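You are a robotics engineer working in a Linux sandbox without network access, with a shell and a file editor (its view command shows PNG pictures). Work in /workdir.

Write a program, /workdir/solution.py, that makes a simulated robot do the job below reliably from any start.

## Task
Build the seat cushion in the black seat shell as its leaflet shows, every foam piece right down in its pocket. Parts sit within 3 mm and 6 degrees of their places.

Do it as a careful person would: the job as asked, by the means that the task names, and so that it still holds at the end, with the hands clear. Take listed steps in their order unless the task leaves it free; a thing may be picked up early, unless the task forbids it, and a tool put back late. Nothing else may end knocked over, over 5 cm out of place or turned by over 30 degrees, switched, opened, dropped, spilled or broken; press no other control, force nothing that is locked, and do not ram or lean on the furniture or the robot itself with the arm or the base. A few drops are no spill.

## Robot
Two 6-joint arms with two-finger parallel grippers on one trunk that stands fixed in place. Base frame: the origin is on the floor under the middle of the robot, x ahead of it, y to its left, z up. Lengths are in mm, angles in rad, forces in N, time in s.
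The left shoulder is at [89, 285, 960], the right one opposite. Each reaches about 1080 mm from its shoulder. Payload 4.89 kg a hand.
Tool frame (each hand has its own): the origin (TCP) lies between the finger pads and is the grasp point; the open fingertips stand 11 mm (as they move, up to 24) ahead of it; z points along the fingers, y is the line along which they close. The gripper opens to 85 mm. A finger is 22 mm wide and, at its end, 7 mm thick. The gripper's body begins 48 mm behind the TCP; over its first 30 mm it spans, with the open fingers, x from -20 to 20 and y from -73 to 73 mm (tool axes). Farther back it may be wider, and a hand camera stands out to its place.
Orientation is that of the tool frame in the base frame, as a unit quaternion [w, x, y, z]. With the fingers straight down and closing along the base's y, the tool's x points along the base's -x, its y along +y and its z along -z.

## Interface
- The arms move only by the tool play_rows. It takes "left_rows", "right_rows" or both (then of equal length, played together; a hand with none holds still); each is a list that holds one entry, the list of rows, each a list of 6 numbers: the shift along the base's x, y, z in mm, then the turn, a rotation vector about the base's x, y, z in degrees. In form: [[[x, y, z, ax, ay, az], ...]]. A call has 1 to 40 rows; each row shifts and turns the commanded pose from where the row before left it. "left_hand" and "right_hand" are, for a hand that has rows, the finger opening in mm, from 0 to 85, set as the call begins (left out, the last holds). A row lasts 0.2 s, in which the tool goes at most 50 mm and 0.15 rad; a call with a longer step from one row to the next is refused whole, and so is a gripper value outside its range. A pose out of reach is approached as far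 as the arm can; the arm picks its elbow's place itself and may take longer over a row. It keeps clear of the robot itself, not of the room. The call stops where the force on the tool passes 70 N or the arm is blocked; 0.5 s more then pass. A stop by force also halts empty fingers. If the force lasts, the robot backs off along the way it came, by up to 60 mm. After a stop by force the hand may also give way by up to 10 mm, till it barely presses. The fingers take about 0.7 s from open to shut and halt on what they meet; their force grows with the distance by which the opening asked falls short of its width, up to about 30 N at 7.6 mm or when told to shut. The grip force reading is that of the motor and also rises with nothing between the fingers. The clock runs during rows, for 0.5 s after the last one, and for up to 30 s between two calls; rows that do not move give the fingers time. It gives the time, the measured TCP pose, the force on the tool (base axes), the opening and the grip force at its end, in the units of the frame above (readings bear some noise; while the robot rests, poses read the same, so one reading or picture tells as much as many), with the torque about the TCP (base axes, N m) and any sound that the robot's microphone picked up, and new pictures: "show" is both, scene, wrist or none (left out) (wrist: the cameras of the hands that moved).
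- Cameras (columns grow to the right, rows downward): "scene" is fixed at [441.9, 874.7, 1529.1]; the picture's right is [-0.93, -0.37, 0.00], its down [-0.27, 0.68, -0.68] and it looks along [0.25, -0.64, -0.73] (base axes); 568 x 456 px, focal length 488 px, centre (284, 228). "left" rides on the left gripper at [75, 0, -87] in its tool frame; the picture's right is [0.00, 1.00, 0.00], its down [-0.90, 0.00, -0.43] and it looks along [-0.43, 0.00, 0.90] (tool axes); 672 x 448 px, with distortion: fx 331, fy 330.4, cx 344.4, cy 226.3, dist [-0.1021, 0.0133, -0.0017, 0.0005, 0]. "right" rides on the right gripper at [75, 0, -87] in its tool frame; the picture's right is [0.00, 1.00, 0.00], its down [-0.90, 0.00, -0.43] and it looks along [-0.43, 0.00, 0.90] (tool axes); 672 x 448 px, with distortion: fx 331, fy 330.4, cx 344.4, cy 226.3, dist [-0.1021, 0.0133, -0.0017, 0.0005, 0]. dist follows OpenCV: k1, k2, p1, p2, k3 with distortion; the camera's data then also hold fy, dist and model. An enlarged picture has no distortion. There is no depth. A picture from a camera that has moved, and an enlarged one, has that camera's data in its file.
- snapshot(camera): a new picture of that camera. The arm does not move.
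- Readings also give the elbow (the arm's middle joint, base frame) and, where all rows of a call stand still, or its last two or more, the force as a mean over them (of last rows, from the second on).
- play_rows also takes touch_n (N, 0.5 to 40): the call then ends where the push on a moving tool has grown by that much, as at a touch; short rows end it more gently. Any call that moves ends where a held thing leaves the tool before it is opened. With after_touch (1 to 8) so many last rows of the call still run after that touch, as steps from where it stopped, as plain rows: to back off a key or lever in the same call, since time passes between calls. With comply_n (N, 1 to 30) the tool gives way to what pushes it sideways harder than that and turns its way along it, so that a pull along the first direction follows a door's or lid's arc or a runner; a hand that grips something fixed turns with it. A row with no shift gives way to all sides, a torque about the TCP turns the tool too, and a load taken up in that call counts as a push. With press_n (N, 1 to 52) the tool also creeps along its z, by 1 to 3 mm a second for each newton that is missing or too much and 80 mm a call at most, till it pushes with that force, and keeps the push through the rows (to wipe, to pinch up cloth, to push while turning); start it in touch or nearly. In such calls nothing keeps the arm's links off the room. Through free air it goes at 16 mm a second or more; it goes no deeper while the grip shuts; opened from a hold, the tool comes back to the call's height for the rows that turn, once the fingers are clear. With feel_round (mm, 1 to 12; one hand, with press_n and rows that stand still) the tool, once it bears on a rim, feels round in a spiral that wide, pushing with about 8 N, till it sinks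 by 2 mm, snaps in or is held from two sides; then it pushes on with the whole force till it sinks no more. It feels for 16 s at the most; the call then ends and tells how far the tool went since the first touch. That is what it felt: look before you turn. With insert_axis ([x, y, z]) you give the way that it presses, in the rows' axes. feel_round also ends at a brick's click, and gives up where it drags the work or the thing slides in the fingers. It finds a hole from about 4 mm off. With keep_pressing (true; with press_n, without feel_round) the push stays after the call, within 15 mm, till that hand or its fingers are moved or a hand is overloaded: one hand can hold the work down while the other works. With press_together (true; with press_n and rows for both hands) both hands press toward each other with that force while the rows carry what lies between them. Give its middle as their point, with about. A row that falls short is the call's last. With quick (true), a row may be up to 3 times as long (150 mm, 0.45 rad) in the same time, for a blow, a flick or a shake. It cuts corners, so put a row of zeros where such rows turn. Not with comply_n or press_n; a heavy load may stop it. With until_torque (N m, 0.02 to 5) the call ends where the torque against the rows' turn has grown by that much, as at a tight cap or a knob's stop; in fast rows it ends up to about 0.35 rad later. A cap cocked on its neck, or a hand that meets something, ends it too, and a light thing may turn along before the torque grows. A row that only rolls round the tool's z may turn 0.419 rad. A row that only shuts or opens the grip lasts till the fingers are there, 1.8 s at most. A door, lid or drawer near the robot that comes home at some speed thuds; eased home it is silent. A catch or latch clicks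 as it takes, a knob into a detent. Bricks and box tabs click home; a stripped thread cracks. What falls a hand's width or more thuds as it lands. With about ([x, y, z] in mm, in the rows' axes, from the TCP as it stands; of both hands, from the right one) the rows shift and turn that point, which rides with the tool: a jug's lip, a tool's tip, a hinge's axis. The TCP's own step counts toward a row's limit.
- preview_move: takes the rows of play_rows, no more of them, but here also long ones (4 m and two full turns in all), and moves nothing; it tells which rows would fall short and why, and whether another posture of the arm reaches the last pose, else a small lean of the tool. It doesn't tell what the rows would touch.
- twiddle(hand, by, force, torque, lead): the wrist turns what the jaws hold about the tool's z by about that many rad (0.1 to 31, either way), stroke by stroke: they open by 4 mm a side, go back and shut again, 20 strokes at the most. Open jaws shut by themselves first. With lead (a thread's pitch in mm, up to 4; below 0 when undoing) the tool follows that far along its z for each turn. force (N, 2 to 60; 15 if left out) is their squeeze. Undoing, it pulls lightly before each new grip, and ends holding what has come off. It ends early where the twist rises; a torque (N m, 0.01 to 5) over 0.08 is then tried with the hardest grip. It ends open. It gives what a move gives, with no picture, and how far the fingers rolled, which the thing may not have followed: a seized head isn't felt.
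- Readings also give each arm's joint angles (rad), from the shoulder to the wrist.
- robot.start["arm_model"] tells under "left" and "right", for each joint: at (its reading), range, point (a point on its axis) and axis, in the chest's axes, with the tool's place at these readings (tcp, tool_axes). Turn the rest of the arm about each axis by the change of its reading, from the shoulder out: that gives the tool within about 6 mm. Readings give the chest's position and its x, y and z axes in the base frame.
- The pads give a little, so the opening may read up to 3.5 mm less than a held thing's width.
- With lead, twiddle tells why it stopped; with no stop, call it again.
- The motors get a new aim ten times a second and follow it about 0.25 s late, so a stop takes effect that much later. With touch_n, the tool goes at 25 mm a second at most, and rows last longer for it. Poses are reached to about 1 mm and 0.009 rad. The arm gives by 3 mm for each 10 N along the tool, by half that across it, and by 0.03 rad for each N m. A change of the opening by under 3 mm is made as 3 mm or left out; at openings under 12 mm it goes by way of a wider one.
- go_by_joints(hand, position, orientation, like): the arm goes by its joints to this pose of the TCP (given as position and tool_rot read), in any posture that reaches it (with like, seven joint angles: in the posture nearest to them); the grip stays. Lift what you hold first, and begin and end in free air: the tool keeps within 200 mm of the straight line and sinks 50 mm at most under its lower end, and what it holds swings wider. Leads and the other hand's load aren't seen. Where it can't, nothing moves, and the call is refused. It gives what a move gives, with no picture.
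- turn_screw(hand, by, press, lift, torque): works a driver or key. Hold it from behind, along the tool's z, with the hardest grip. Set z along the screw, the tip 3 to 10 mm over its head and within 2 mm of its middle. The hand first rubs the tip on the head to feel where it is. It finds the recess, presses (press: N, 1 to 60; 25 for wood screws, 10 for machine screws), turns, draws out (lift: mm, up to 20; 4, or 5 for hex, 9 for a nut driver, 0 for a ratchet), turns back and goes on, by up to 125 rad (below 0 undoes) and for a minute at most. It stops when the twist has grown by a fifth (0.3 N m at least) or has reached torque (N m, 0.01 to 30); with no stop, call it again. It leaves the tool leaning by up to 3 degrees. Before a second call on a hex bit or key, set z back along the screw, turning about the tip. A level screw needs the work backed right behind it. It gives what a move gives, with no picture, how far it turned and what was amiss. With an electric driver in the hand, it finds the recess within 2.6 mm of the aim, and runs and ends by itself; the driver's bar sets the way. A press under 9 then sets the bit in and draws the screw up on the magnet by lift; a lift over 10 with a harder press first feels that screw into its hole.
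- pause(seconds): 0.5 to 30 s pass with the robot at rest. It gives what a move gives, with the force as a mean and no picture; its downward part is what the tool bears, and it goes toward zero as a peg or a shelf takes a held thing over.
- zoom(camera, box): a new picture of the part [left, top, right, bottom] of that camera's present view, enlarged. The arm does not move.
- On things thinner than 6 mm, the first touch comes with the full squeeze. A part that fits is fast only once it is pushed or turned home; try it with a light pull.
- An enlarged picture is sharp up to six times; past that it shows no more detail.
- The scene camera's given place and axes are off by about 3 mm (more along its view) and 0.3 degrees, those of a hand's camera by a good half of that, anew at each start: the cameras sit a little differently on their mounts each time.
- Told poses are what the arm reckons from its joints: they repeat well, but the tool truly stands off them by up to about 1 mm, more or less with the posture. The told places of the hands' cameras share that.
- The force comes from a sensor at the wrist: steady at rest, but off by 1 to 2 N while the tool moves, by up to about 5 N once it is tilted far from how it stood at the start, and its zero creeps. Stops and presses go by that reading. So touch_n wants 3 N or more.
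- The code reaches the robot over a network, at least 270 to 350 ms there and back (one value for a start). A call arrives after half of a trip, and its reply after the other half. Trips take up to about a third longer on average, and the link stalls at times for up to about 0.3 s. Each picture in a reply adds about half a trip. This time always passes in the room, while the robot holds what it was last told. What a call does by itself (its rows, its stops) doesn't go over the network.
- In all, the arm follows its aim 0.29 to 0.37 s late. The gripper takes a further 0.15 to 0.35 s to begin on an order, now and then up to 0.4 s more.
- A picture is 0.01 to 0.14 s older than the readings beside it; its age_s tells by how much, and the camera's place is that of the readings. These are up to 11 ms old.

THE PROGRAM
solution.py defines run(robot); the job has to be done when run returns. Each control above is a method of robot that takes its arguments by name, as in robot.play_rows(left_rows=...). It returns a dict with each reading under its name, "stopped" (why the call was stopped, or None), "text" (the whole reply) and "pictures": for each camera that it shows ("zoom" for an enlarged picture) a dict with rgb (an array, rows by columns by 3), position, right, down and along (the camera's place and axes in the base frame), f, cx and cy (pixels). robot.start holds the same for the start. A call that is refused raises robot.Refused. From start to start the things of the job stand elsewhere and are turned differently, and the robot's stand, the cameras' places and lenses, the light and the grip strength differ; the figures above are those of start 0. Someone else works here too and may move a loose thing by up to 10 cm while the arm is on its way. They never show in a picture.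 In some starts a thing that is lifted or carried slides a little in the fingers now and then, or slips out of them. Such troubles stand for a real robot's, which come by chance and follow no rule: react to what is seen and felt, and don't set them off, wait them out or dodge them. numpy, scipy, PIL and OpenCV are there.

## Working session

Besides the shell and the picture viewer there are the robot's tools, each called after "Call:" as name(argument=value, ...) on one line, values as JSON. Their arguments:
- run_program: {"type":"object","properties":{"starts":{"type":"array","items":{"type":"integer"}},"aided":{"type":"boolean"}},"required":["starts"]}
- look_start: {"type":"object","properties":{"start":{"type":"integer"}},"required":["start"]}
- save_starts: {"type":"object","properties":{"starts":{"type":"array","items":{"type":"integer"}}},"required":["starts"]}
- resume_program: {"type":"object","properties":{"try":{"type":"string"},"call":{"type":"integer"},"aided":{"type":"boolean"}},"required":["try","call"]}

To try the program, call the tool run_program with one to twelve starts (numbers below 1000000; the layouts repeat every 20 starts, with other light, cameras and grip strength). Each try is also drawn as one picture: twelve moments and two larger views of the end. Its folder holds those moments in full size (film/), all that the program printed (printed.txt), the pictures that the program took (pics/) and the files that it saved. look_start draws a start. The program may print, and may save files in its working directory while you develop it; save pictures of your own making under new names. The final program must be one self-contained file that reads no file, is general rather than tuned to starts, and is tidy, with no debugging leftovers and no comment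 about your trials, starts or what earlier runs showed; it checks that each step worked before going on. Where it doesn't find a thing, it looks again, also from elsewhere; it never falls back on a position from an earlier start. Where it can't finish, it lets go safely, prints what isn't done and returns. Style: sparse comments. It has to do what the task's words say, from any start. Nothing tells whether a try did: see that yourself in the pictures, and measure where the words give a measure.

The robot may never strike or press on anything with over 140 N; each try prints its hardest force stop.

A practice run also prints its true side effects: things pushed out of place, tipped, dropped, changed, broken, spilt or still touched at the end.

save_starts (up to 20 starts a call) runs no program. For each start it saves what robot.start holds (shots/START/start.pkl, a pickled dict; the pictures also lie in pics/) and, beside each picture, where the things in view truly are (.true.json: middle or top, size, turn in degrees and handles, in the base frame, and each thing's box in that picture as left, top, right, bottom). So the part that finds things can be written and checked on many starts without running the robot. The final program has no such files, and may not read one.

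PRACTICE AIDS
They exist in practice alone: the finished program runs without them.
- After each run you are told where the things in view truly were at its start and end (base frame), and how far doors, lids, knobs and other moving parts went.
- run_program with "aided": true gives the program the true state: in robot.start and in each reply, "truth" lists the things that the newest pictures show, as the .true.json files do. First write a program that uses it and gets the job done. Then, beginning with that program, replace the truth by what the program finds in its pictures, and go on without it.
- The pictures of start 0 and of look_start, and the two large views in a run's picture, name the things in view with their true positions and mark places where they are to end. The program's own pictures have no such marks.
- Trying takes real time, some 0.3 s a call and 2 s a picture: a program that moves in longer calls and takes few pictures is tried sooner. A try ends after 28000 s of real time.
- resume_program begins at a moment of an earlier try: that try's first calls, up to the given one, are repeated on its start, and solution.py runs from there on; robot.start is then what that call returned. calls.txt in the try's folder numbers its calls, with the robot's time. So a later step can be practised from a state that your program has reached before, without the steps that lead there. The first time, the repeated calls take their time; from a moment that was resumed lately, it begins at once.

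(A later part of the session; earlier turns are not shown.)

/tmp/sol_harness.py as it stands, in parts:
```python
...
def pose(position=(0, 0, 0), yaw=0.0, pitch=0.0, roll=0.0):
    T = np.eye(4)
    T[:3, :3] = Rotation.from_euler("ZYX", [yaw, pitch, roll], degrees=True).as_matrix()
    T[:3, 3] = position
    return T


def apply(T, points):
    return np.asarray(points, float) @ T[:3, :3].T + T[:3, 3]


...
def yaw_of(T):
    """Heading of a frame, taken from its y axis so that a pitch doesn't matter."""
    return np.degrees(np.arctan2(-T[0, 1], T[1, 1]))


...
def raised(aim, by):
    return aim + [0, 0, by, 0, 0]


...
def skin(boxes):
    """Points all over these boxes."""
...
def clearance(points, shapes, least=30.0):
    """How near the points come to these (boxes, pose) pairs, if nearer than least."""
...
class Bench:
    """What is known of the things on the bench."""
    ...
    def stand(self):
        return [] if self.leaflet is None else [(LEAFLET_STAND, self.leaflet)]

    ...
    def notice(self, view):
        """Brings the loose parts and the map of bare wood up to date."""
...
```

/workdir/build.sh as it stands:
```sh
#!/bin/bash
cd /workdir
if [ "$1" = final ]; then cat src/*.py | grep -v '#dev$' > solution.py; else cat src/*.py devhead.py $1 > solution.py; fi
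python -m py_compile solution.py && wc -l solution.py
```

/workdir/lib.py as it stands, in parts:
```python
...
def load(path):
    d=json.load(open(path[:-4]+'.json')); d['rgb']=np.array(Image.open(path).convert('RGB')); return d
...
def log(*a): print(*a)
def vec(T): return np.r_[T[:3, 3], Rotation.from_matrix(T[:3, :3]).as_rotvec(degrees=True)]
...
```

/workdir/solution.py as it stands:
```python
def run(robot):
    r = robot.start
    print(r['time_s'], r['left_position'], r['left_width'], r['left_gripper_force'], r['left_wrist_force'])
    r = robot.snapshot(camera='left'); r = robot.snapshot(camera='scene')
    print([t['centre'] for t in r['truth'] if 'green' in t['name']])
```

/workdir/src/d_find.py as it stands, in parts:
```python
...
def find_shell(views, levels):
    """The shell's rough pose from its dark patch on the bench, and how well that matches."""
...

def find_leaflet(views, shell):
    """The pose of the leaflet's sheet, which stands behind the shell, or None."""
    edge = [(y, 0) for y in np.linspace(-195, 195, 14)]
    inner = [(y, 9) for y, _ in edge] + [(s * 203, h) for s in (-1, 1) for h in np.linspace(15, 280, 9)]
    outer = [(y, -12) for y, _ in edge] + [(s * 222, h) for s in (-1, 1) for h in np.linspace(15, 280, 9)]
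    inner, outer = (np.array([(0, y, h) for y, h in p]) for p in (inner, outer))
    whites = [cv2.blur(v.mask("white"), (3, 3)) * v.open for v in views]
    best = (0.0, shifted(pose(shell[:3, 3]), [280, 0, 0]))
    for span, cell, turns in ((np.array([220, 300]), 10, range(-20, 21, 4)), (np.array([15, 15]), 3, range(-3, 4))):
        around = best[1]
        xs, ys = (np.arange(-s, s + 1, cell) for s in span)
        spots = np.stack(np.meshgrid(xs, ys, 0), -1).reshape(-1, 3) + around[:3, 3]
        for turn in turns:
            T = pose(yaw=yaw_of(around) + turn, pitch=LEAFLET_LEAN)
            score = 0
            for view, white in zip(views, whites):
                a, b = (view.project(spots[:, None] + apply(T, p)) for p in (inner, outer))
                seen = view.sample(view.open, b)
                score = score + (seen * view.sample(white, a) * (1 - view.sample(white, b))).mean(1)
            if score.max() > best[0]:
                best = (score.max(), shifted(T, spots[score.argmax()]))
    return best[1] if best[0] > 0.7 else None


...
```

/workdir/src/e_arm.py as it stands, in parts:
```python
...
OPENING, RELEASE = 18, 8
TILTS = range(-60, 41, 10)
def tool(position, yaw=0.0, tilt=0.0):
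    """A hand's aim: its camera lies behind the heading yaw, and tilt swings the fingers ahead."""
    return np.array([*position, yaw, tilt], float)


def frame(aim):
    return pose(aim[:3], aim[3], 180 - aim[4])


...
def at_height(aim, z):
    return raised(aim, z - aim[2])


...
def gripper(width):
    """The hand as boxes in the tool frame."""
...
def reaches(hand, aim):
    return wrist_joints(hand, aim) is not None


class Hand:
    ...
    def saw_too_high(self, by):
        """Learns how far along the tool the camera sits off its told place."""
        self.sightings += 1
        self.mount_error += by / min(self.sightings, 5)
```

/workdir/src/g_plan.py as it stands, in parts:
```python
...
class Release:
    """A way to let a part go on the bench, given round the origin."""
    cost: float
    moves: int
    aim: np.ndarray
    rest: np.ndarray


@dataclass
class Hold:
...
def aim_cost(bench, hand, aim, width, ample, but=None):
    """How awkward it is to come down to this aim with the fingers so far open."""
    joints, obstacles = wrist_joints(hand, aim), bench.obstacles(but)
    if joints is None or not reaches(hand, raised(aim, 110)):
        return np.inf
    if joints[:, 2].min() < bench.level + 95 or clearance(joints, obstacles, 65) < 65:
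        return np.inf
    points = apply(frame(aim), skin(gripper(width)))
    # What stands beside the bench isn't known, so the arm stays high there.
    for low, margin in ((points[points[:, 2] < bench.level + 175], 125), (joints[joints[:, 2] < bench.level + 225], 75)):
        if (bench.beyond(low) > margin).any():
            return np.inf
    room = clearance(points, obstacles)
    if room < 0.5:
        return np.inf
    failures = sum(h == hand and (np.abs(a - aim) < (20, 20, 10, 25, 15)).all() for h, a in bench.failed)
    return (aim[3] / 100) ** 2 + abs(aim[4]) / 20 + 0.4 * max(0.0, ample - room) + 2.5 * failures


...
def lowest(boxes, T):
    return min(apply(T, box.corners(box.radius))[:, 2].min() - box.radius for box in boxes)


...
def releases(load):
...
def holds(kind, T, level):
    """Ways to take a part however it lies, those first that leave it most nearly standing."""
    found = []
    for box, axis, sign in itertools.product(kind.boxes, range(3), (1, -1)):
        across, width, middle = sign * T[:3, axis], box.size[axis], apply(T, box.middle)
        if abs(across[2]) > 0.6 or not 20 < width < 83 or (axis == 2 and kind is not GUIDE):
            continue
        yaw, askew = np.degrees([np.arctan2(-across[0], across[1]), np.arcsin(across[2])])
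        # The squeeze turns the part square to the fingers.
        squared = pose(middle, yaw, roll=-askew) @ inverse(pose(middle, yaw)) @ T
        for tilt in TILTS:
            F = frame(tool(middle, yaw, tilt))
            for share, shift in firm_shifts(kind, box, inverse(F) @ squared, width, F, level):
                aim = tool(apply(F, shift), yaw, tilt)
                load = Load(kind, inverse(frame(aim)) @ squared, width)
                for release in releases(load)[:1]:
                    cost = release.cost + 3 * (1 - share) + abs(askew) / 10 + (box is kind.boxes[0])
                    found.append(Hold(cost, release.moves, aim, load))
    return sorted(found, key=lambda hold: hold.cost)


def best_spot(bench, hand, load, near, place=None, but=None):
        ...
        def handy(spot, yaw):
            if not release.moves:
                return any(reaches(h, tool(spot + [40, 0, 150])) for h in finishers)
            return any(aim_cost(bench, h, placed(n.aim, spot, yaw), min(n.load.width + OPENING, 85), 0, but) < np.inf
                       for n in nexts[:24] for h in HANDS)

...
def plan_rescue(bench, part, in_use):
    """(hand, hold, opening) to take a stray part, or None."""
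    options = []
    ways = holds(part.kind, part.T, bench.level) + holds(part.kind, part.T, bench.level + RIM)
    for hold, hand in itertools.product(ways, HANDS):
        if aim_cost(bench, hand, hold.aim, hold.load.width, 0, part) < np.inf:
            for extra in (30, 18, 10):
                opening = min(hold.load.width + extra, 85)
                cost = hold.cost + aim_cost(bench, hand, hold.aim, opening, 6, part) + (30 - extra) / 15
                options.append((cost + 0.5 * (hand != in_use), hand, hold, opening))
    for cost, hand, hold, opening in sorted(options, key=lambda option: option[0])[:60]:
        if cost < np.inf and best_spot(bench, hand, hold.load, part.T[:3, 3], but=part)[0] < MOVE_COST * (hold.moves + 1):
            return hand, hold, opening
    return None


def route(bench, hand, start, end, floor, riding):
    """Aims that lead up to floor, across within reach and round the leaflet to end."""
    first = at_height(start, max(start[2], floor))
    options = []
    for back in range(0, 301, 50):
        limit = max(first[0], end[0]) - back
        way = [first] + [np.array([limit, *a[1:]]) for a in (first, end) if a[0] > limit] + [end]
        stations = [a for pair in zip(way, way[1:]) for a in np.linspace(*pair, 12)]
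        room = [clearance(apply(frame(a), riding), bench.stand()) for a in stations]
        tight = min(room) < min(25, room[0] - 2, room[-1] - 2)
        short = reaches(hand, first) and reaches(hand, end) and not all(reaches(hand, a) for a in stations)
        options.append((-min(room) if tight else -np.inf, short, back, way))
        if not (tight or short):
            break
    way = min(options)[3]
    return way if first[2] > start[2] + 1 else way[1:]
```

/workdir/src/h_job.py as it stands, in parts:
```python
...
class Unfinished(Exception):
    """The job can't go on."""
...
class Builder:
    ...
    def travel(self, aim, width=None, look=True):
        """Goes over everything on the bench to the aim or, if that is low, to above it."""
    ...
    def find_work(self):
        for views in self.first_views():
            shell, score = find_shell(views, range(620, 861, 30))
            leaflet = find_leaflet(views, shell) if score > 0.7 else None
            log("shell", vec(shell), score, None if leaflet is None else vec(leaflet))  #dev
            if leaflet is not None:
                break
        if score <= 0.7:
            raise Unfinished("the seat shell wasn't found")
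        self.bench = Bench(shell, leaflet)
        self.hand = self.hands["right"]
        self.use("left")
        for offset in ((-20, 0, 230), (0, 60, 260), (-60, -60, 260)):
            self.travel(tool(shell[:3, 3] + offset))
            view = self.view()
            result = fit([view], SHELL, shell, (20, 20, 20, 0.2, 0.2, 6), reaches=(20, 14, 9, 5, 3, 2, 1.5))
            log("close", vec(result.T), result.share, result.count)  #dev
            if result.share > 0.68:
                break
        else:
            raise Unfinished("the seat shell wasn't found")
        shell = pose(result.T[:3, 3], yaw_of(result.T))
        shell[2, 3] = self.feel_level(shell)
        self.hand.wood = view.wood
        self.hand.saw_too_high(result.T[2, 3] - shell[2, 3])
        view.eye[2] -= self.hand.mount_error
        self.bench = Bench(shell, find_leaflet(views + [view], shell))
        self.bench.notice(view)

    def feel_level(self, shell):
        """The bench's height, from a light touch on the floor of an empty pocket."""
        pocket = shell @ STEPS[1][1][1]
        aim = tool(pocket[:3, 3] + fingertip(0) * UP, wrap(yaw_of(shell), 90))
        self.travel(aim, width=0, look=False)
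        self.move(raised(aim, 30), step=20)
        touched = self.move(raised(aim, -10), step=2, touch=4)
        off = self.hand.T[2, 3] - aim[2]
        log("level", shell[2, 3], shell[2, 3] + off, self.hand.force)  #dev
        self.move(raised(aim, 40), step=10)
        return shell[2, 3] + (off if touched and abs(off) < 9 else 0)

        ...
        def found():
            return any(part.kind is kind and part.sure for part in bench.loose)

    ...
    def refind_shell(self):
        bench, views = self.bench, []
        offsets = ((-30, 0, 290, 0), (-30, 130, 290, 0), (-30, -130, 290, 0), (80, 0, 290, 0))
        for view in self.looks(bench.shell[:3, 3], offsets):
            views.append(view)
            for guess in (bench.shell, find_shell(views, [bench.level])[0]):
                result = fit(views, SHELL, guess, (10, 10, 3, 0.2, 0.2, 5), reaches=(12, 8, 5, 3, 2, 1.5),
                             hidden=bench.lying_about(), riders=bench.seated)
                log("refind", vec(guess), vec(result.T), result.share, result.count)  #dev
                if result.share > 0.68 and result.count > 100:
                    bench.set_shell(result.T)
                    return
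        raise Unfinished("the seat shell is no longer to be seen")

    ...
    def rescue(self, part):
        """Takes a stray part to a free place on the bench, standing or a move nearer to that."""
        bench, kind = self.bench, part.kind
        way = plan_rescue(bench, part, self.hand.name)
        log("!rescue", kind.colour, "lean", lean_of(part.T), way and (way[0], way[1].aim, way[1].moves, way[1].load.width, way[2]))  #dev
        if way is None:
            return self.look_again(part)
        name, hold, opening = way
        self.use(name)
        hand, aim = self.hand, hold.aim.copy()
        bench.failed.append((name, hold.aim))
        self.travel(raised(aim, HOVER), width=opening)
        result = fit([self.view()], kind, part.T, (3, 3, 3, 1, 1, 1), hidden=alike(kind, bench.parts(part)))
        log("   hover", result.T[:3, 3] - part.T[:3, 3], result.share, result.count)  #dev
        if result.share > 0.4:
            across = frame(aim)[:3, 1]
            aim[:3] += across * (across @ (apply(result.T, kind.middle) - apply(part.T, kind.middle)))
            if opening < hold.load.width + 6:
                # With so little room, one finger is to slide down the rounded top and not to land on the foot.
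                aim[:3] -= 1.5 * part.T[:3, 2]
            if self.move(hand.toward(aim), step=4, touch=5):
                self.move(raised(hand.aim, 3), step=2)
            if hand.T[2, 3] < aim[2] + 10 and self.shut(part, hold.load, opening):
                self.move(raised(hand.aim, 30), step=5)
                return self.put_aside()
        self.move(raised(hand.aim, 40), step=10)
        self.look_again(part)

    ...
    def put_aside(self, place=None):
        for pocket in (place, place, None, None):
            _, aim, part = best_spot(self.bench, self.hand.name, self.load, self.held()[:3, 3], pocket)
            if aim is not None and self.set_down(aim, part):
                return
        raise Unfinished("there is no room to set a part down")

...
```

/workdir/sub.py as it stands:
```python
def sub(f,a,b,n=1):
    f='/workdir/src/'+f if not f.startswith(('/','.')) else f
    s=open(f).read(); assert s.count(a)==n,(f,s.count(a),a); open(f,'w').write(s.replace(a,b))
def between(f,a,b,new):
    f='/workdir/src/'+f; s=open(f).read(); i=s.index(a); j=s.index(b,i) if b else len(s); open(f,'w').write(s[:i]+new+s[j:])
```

View /workdir/view/g.png

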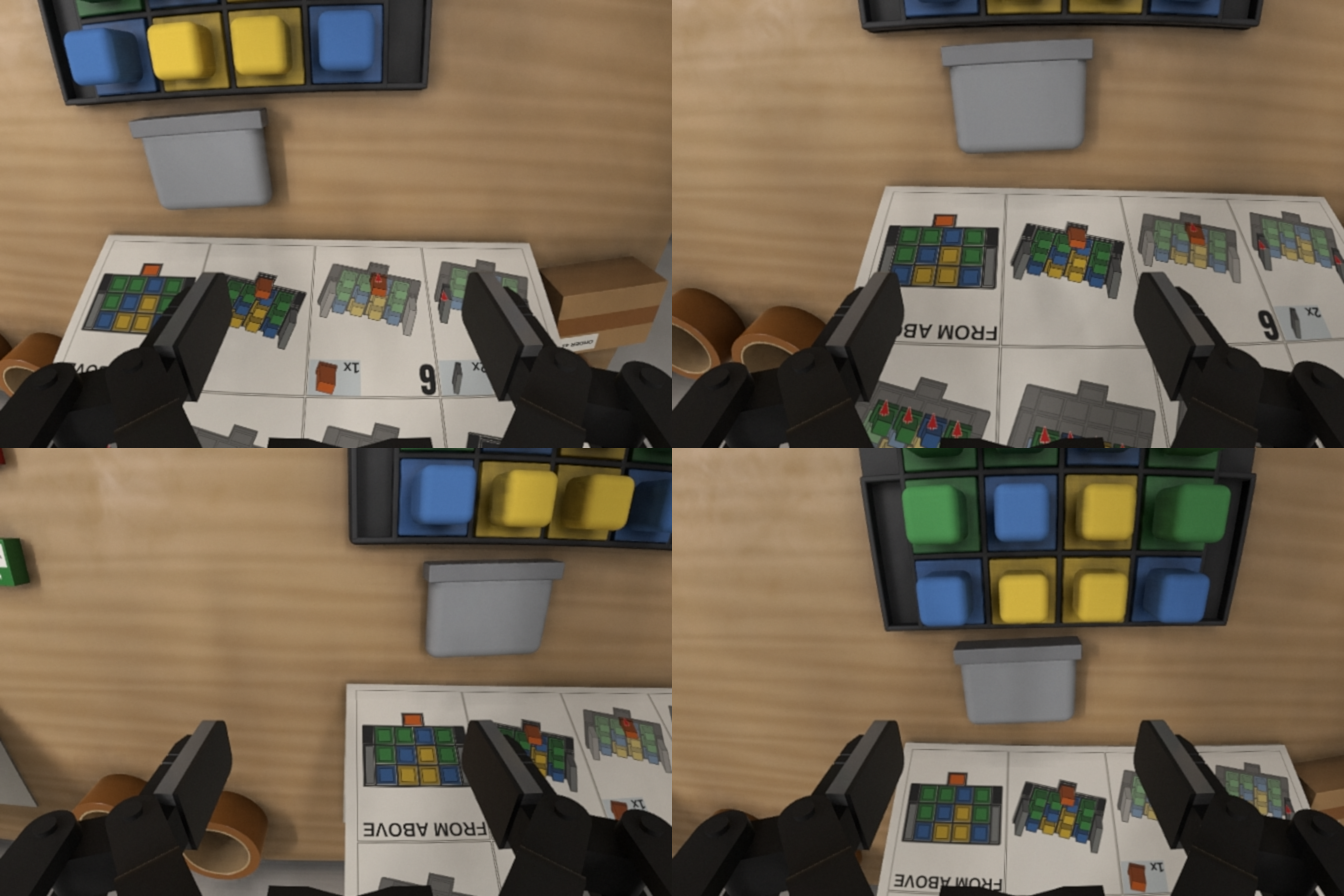

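```bash
cd /workdir && cp -r src src_011 && python - <<'EOF'
from sub import *
between('h_job.py','''        for offset in ((-20, 0, 230), (0, 60, 260), (-60, -60, 260)):''','''    def feel_level''','''        view, seen = self.sight_empty_shell(shell)
        for _ in range(4):
            before, level = seen, self.feel_level(seen)
            view, seen = self.sight_empty_shell(before)
            if gap(seen, before) < 5:
                break
        shell = pose((*seen[:2, 3], level), yaw_of(seen))
        self.hand.wood = view.wood
        self.hand.saw_too_high(seen[2, 3] - level)
        view.eye[2] -= self.hand.mount_error
        self.bench = Bench(shell, find_leaflet(views + [view], shell))
        self.bench.notice(view)

    def sight_empty_shell(self, guess):
        """A close view of the shell and its pose there."""
        views = []
        for offset in ((-20, 0, 230), (0, 60, 260), (-60, -60, 260)):
            self.travel(tool(guess[:3, 3] + offset))
            views.append(self.view())
            for start in shell_guesses(views, guess):
                result = fit(views[-1:], SHELL, start, (20, 20, 20, 0.2, 0.2, 6), reaches=(20, 14, 9, 5, 3, 2, 1.5))
                log("close", vec(result.T), result.share, result.count)  #dev
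                if result.share > 0.68:
                    return views[-1], pose(result.T[:3, 3], yaw_of(result.T))
        raise Unfinished("the seat shell wasn't found")

''')
sub('h_job.py','''            for guess in (bench.shell, find_shell(views, [bench.level])[0]):''','''            for guess in shell_guesses(views, bench.shell):''')
sub('d_find.py','''def find_leaflet(views, shell):''','''def shell_guesses(views, last):
    yield last
    yield find_shell(views, [last[2, 3]])[0]


def find_leaflet(views, shell):''')
# leaning parts
sub('g_plan.py','''    aim: np.ndarray
    load: Load
''','''    aim: np.ndarray
    span: float        # of what the fingers pass on their way down
    load: Load
''')
sub('g_plan.py','''        for tilt in TILTS:
            F = frame(tool(middle, yaw, tilt))
''','''        surface = apply(T, skin((box,)))
        for tilt in TILTS:
            F = frame(tool(middle, yaw, tilt))
''')
sub('g_plan.py','''                for release in releases(load)[:1]:
                    cost = release.cost + 3 * (1 - share) + abs(askew) / 10 + (box is kind.boxes[0])
                    found.append(Hold(cost, release.moves, aim, load))
''','''                sides = (surface[surface[:, 2] > lowest(gripper(width), frame(aim))] - middle) @ F[:3, 1]
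                aim[:3] += F[:3, 1] * (sides.min() + sides.max()) / 2
                for release in releases(load)[:1]:
                    cost = release.cost + 3 * (1 - share) + abs(askew) / 10 + (box is kind.boxes[0])
                    found.append(Hold(cost, release.moves, aim, np.ptp(sides), load))
''')
sub('g_plan.py','''min(n.load.width + OPENING, 85), 0, but)''','''min(n.span + OPENING, 85), 0, but)''')
sub('g_plan.py','''        if aim_cost(bench, hand, hold.aim, hold.load.width, 0, part) < np.inf:
            for extra in (30, 18, 10):
                opening = min(hold.load.width + extra, 85)''','''        if hold.span < 87 and aim_cost(bench, hand, hold.aim, hold.span, 0, part) < np.inf:
            for extra in (30, 18, 10):
                opening = min(hold.span + extra, 85)''')
sub('h_job.py','''            if opening < hold.load.width + 6:''','''            if opening < hold.span + 6:''')
between('g_plan.py','def route(',None,'''def route(bench, hand, start, end, floor, riding):
    """Aims that lead up to floor, across within reach and round the leaflet to end."""
    first = at_height(start, max(start[2], floor))
    options = []
    for back, turn in itertools.product(range(0, 301, 50), range(3)):
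        a, b = (np.array([min(p[0], max(first[0], end[0]) - back), *p[1:]]) for p in (first, end))
        # The hand turns on the way across, before it or after it.
        way = [first, a, (a, np.r_[a[:3], b[3:]], np.r_[b[:3], a[3:]])[turn], b, end]
        way = [first] + [q for p, q in zip(way, way[1:]) if (p != q).any()]
        stations = [first] + [s for pair in zip(way, way[1:]) for s in np.linspace(*pair, 12)]
        room = [clearance(apply(frame(s), riding), bench.stand()) for s in stations]
        tight = min(room) < min(25, room[0] - 2, room[-1] - 2)
        short = sum(not reaches(hand, s) for s in stations)
        options.append((-min(room) if tight else -np.inf, short, back, turn, way))
        if not (tight or short):
            break
    way = min(options)[-1]
    return way if first[2] > start[2] + 1 else way[1:]
''')
sub('h_job.py','''for pocket in (place, place, None, None):''','''for pocket in [place] * 2 + [None] * 4:''')
EOF
grep -n "def go" -A8 src/e_arm.py | head -20; cat tplan.py
```

```text
103:    def go(self, *aims, width=None, step=45.0, touch=None, still=0, look=False):
104-        """Straight from aim to aim. Returns why it stopped short, or None."""
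105-        rows, stations = [], []
106-        aim, goal = self.aim, self.goal
107-        for end in aims:
108-            way = end - aim
109-            count = int(np.ceil(max(np.linalg.norm(way[:3]) / step, np.hypot(*way[3:]) / 7.5, 1)))
110-            for k in range(1, count + 1):
111-                stations.append(aim + way * k / count)
from lib import *
import pickle,time,sys
for i in range(20):
    s=pickle.load(open(f'shots/{i}/start.pkl','rb')); TT=true_things(i); S0=[T for b,T in TT if b is SHELL][0]
    class R: start=s
    V=[View(s['pictures']['scene'])]+[Hand(R,h).view() for h in HANDS]
    B=Bench(S0,find_leaflet(V,S0)); B.loose=[Part(b,T,300) for b,T in TT if b is not SHELL]; B.hull=ConvexHull(np.vstack([B.hull.points]+[p.T[:2,3] for p in B.loose]))
    B.bare[:]=np.min([b.distance(apply(inverse(S0),B.grid+[0,0,3])) for b in SHELL.boxes],0)>0
    tools={'left':tool(S0[:3,3]),'right':tool((420,-560,1060))}; out=[]; t=time.time()
    for kind,place in sum(STEPS,[]):
        for n in range(3):
            p=make_plan(B,kind,place,tools)
            if p is None: out.append('NONE:'+kind.colour); break
            room=clearance(apply(frame(p.aim),skin(gripper(kind.thickness+OPENING))),B.obstacles(p.part))
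            out.append(f"{p.hand[0]}{'' if p.direct else '*'}{p.aim[3]:.0f}"+(f"/{p.aim[4]:.0f}" if p.aim[4] else '')+(f"!{room:.0f}" if room<5 else ''))
            B.lift(p.part); tools={'left':tool((520,560,1060)),'right':tool((420,-560,1060))}; G=inverse(frame(p.aim))@p.start
            if p.direct: tools[p.hand]=aim_of(best_end(B,p.hand,kind,G,B.shell@place)[1]@inverse(G))
            else: _,tools[p.hand],NP=best_spot(B,p.hand,Load(kind,G,kind.thickness),p.start[:3,3],place)
            if p.direct: B.seated.append((kind,place)); out[-1]+=f">{tools[p.hand][3]:.0f}" if abs(tools[p.hand][3])>20 else ''; break
            B.loose.append(NP)
    print(i,len(TT),' '.join(out),f'{time.time()-t:.1f}')
```

```bash
cd /workdir && python tplan.py > /tmp/plan0.txt; python - <<'EOF'
from sub import *
sub('g_plan.py','''        short = sum(not reaches(hand, s) for s in stations)
''','''        short = reaches(hand, first) and reaches(hand, end) and not all(reaches(hand, s) for s in stations)
''')
sub('g_plan.py','''    if joints is None or not reaches(hand, raised(aim, 110)):''','''    if joints is None or not reaches(hand, at_height(aim, max(aim[2] + 100, bench.level + 185))):''')
EOF
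python tplan.py > /tmp/plan1.txt; diff <(sed 's/ [0-9.]*$//' /tmp/plan0.txt) <(sed 's/ [0-9.]*$//' /tmp/plan1.txt); cat /tmp/plan1.txt
```

```text
1c1
< 0 16 l42 l-5 l1 l-10 l-2 r*-30 l0 l-45 l-12 l43 l-41 l*-44/10 l0 l*-21/20 l-0 l-86 r-74 r41>-90
---
> 0 16 l42 l-5 l1 l-10 l-2 r*-30/10 l0 l-45 l-12 l43 l-41 l*-21/20 l-0 l*-44/20 l0 l-86 r-74 r41>-90
12c12
< 11 16 l-14 l-5 l41 l-34 l25 l-4 l-35 l28 l-40 l-88 l-25 l35 l-32 l29 l21>-90
---
> 11 16 l-14 l-5 l41 l-34 l25 r-4 l-35 l28 l-40 l-88 l-25 l35 l-32 l29 l21>-90
14c14
< 13 16 l-20 l-6 l-48 l-21 l17 l2 l37 l-38 l13 l41 l-41 l72 l2>77 l-1>77 l100
---
> 13 16 l-20 l-6 l-48 l-21 l17 l2 l37 l-38 l13 l41 l-41 r72 r2>77 r-1>77 r100
0 16 l42 l-5 l1 l-10 l-2 r*-30/10 l0 l-45 l-12 l43 l-41 l*-21/20 l-0 l*-44/20 l0 l-86 r-74 r41>-90 2.9
1 16 l4 l-6 l-29 l-18 l-22 l38 l19 l25 l-12 l-44 l-7 l17 l4 l-76 r-0>-90 3.3
2 16 l-23 l7 l6 l-13 l9 l27 l29 l8 l10 l14 l-36 l-85 l57 r-77 r30>-90 3.5
3 16 l-33 l39 l-9 l-37 l2 l-16 l-11 l-8 l14 l-28 l*20/10 l0 r*2/30 r-30 l15 r-32 r-69>-90 3.2
4 16 l-7 l30 l-13 l-35 l-3 r-21 l-1 l17 l-7 l-9 l-39 r73 r-26 r67 r42>83 4.6
5 16 l29 l35 r-9 l27 l-15 l-39 l17 l32 l72 l-36 l-43 r-1 r10 r-86 r-38>-89 4.2
6 16 l2 l3 l17 l-8 l-22 l19 l-19 l-6 l12 l35 l-2 l-43 r-41 r80 r-73>89 4.1
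7 16 l-16 l-39 l35 l18 l29 l*-24/10 l0 l4 l10 l41 l38 l40 l77 l-0>-83 r-16>-83 r*68 l-0 3.5
8 16 l41 l-6 l-28 l17 l11 l-31 l-38 l1 l32 l-35 l14 r-4 l-27 l-67 r-8>83 3.0
9 16 l-20 l29 l4 l41 l21 l-9 l35 l-25 l-0 l-31 l23 r36 l2 r36 r-86>-89 3.2
10 16 l-18 l-4 l22 l32 l-19 r-32 l-3 l-9 l-32 l-3 l12 r-6 r-54 r71 r-26>-90 4.8
11 16 l-14 l-5 l41 l-34 l25 r-4 l-35 l28 l-40 l-88 l-25 l35 l-32 l29 l21>-90 3.6
12 16 l12 l4 l-2 l43 l-5 l9 l19 l25 l-4 l42 l23 l31 l-20 r9 r18>-89 3.6
13 16 l-20 l-6 l-48 l-21 l17 l2 l37 l-38 l13 l41 l-41 r72 r2>77 r-1>77 r100 3.9
14 16 l-20 l-36 l19 l17 l1 l-36 l15 l4 l-22 l18 r9 l-3 l20 l63 r40>-90 3.8
15 16 l-8 l7 l17 l25 l11 l-30 l-6 l-6 l10 l25 l-22 l20 l-0 r64 l-90>-90 3.7
16 16 l10 l27 l-14 l-6 l-37 r44 l18 l5 l16 l42 l11 l-75 l-57 l82 r-0>83 4.6
17 16 l1 l-15 l22 l18 l19 l-25 l22 l20 l4 l-24 l10 l18 l58 r6 r-49>-90 3.4
18 16 l-9 l16 l21 l25 l-28 l-3 l4 l-42 l-14 l38 l27 l-13 l8 l48 l-38>-90 3.4
19 16 l-9 l-41 l21 l-2 l-7 l18 l-17 l-20 l8 l20 l-2 l-85 l23>89 l77>89 l77 4.5
```

```bash
cd /workdir && ./build.sh
```

```text
1771 solution.py
```

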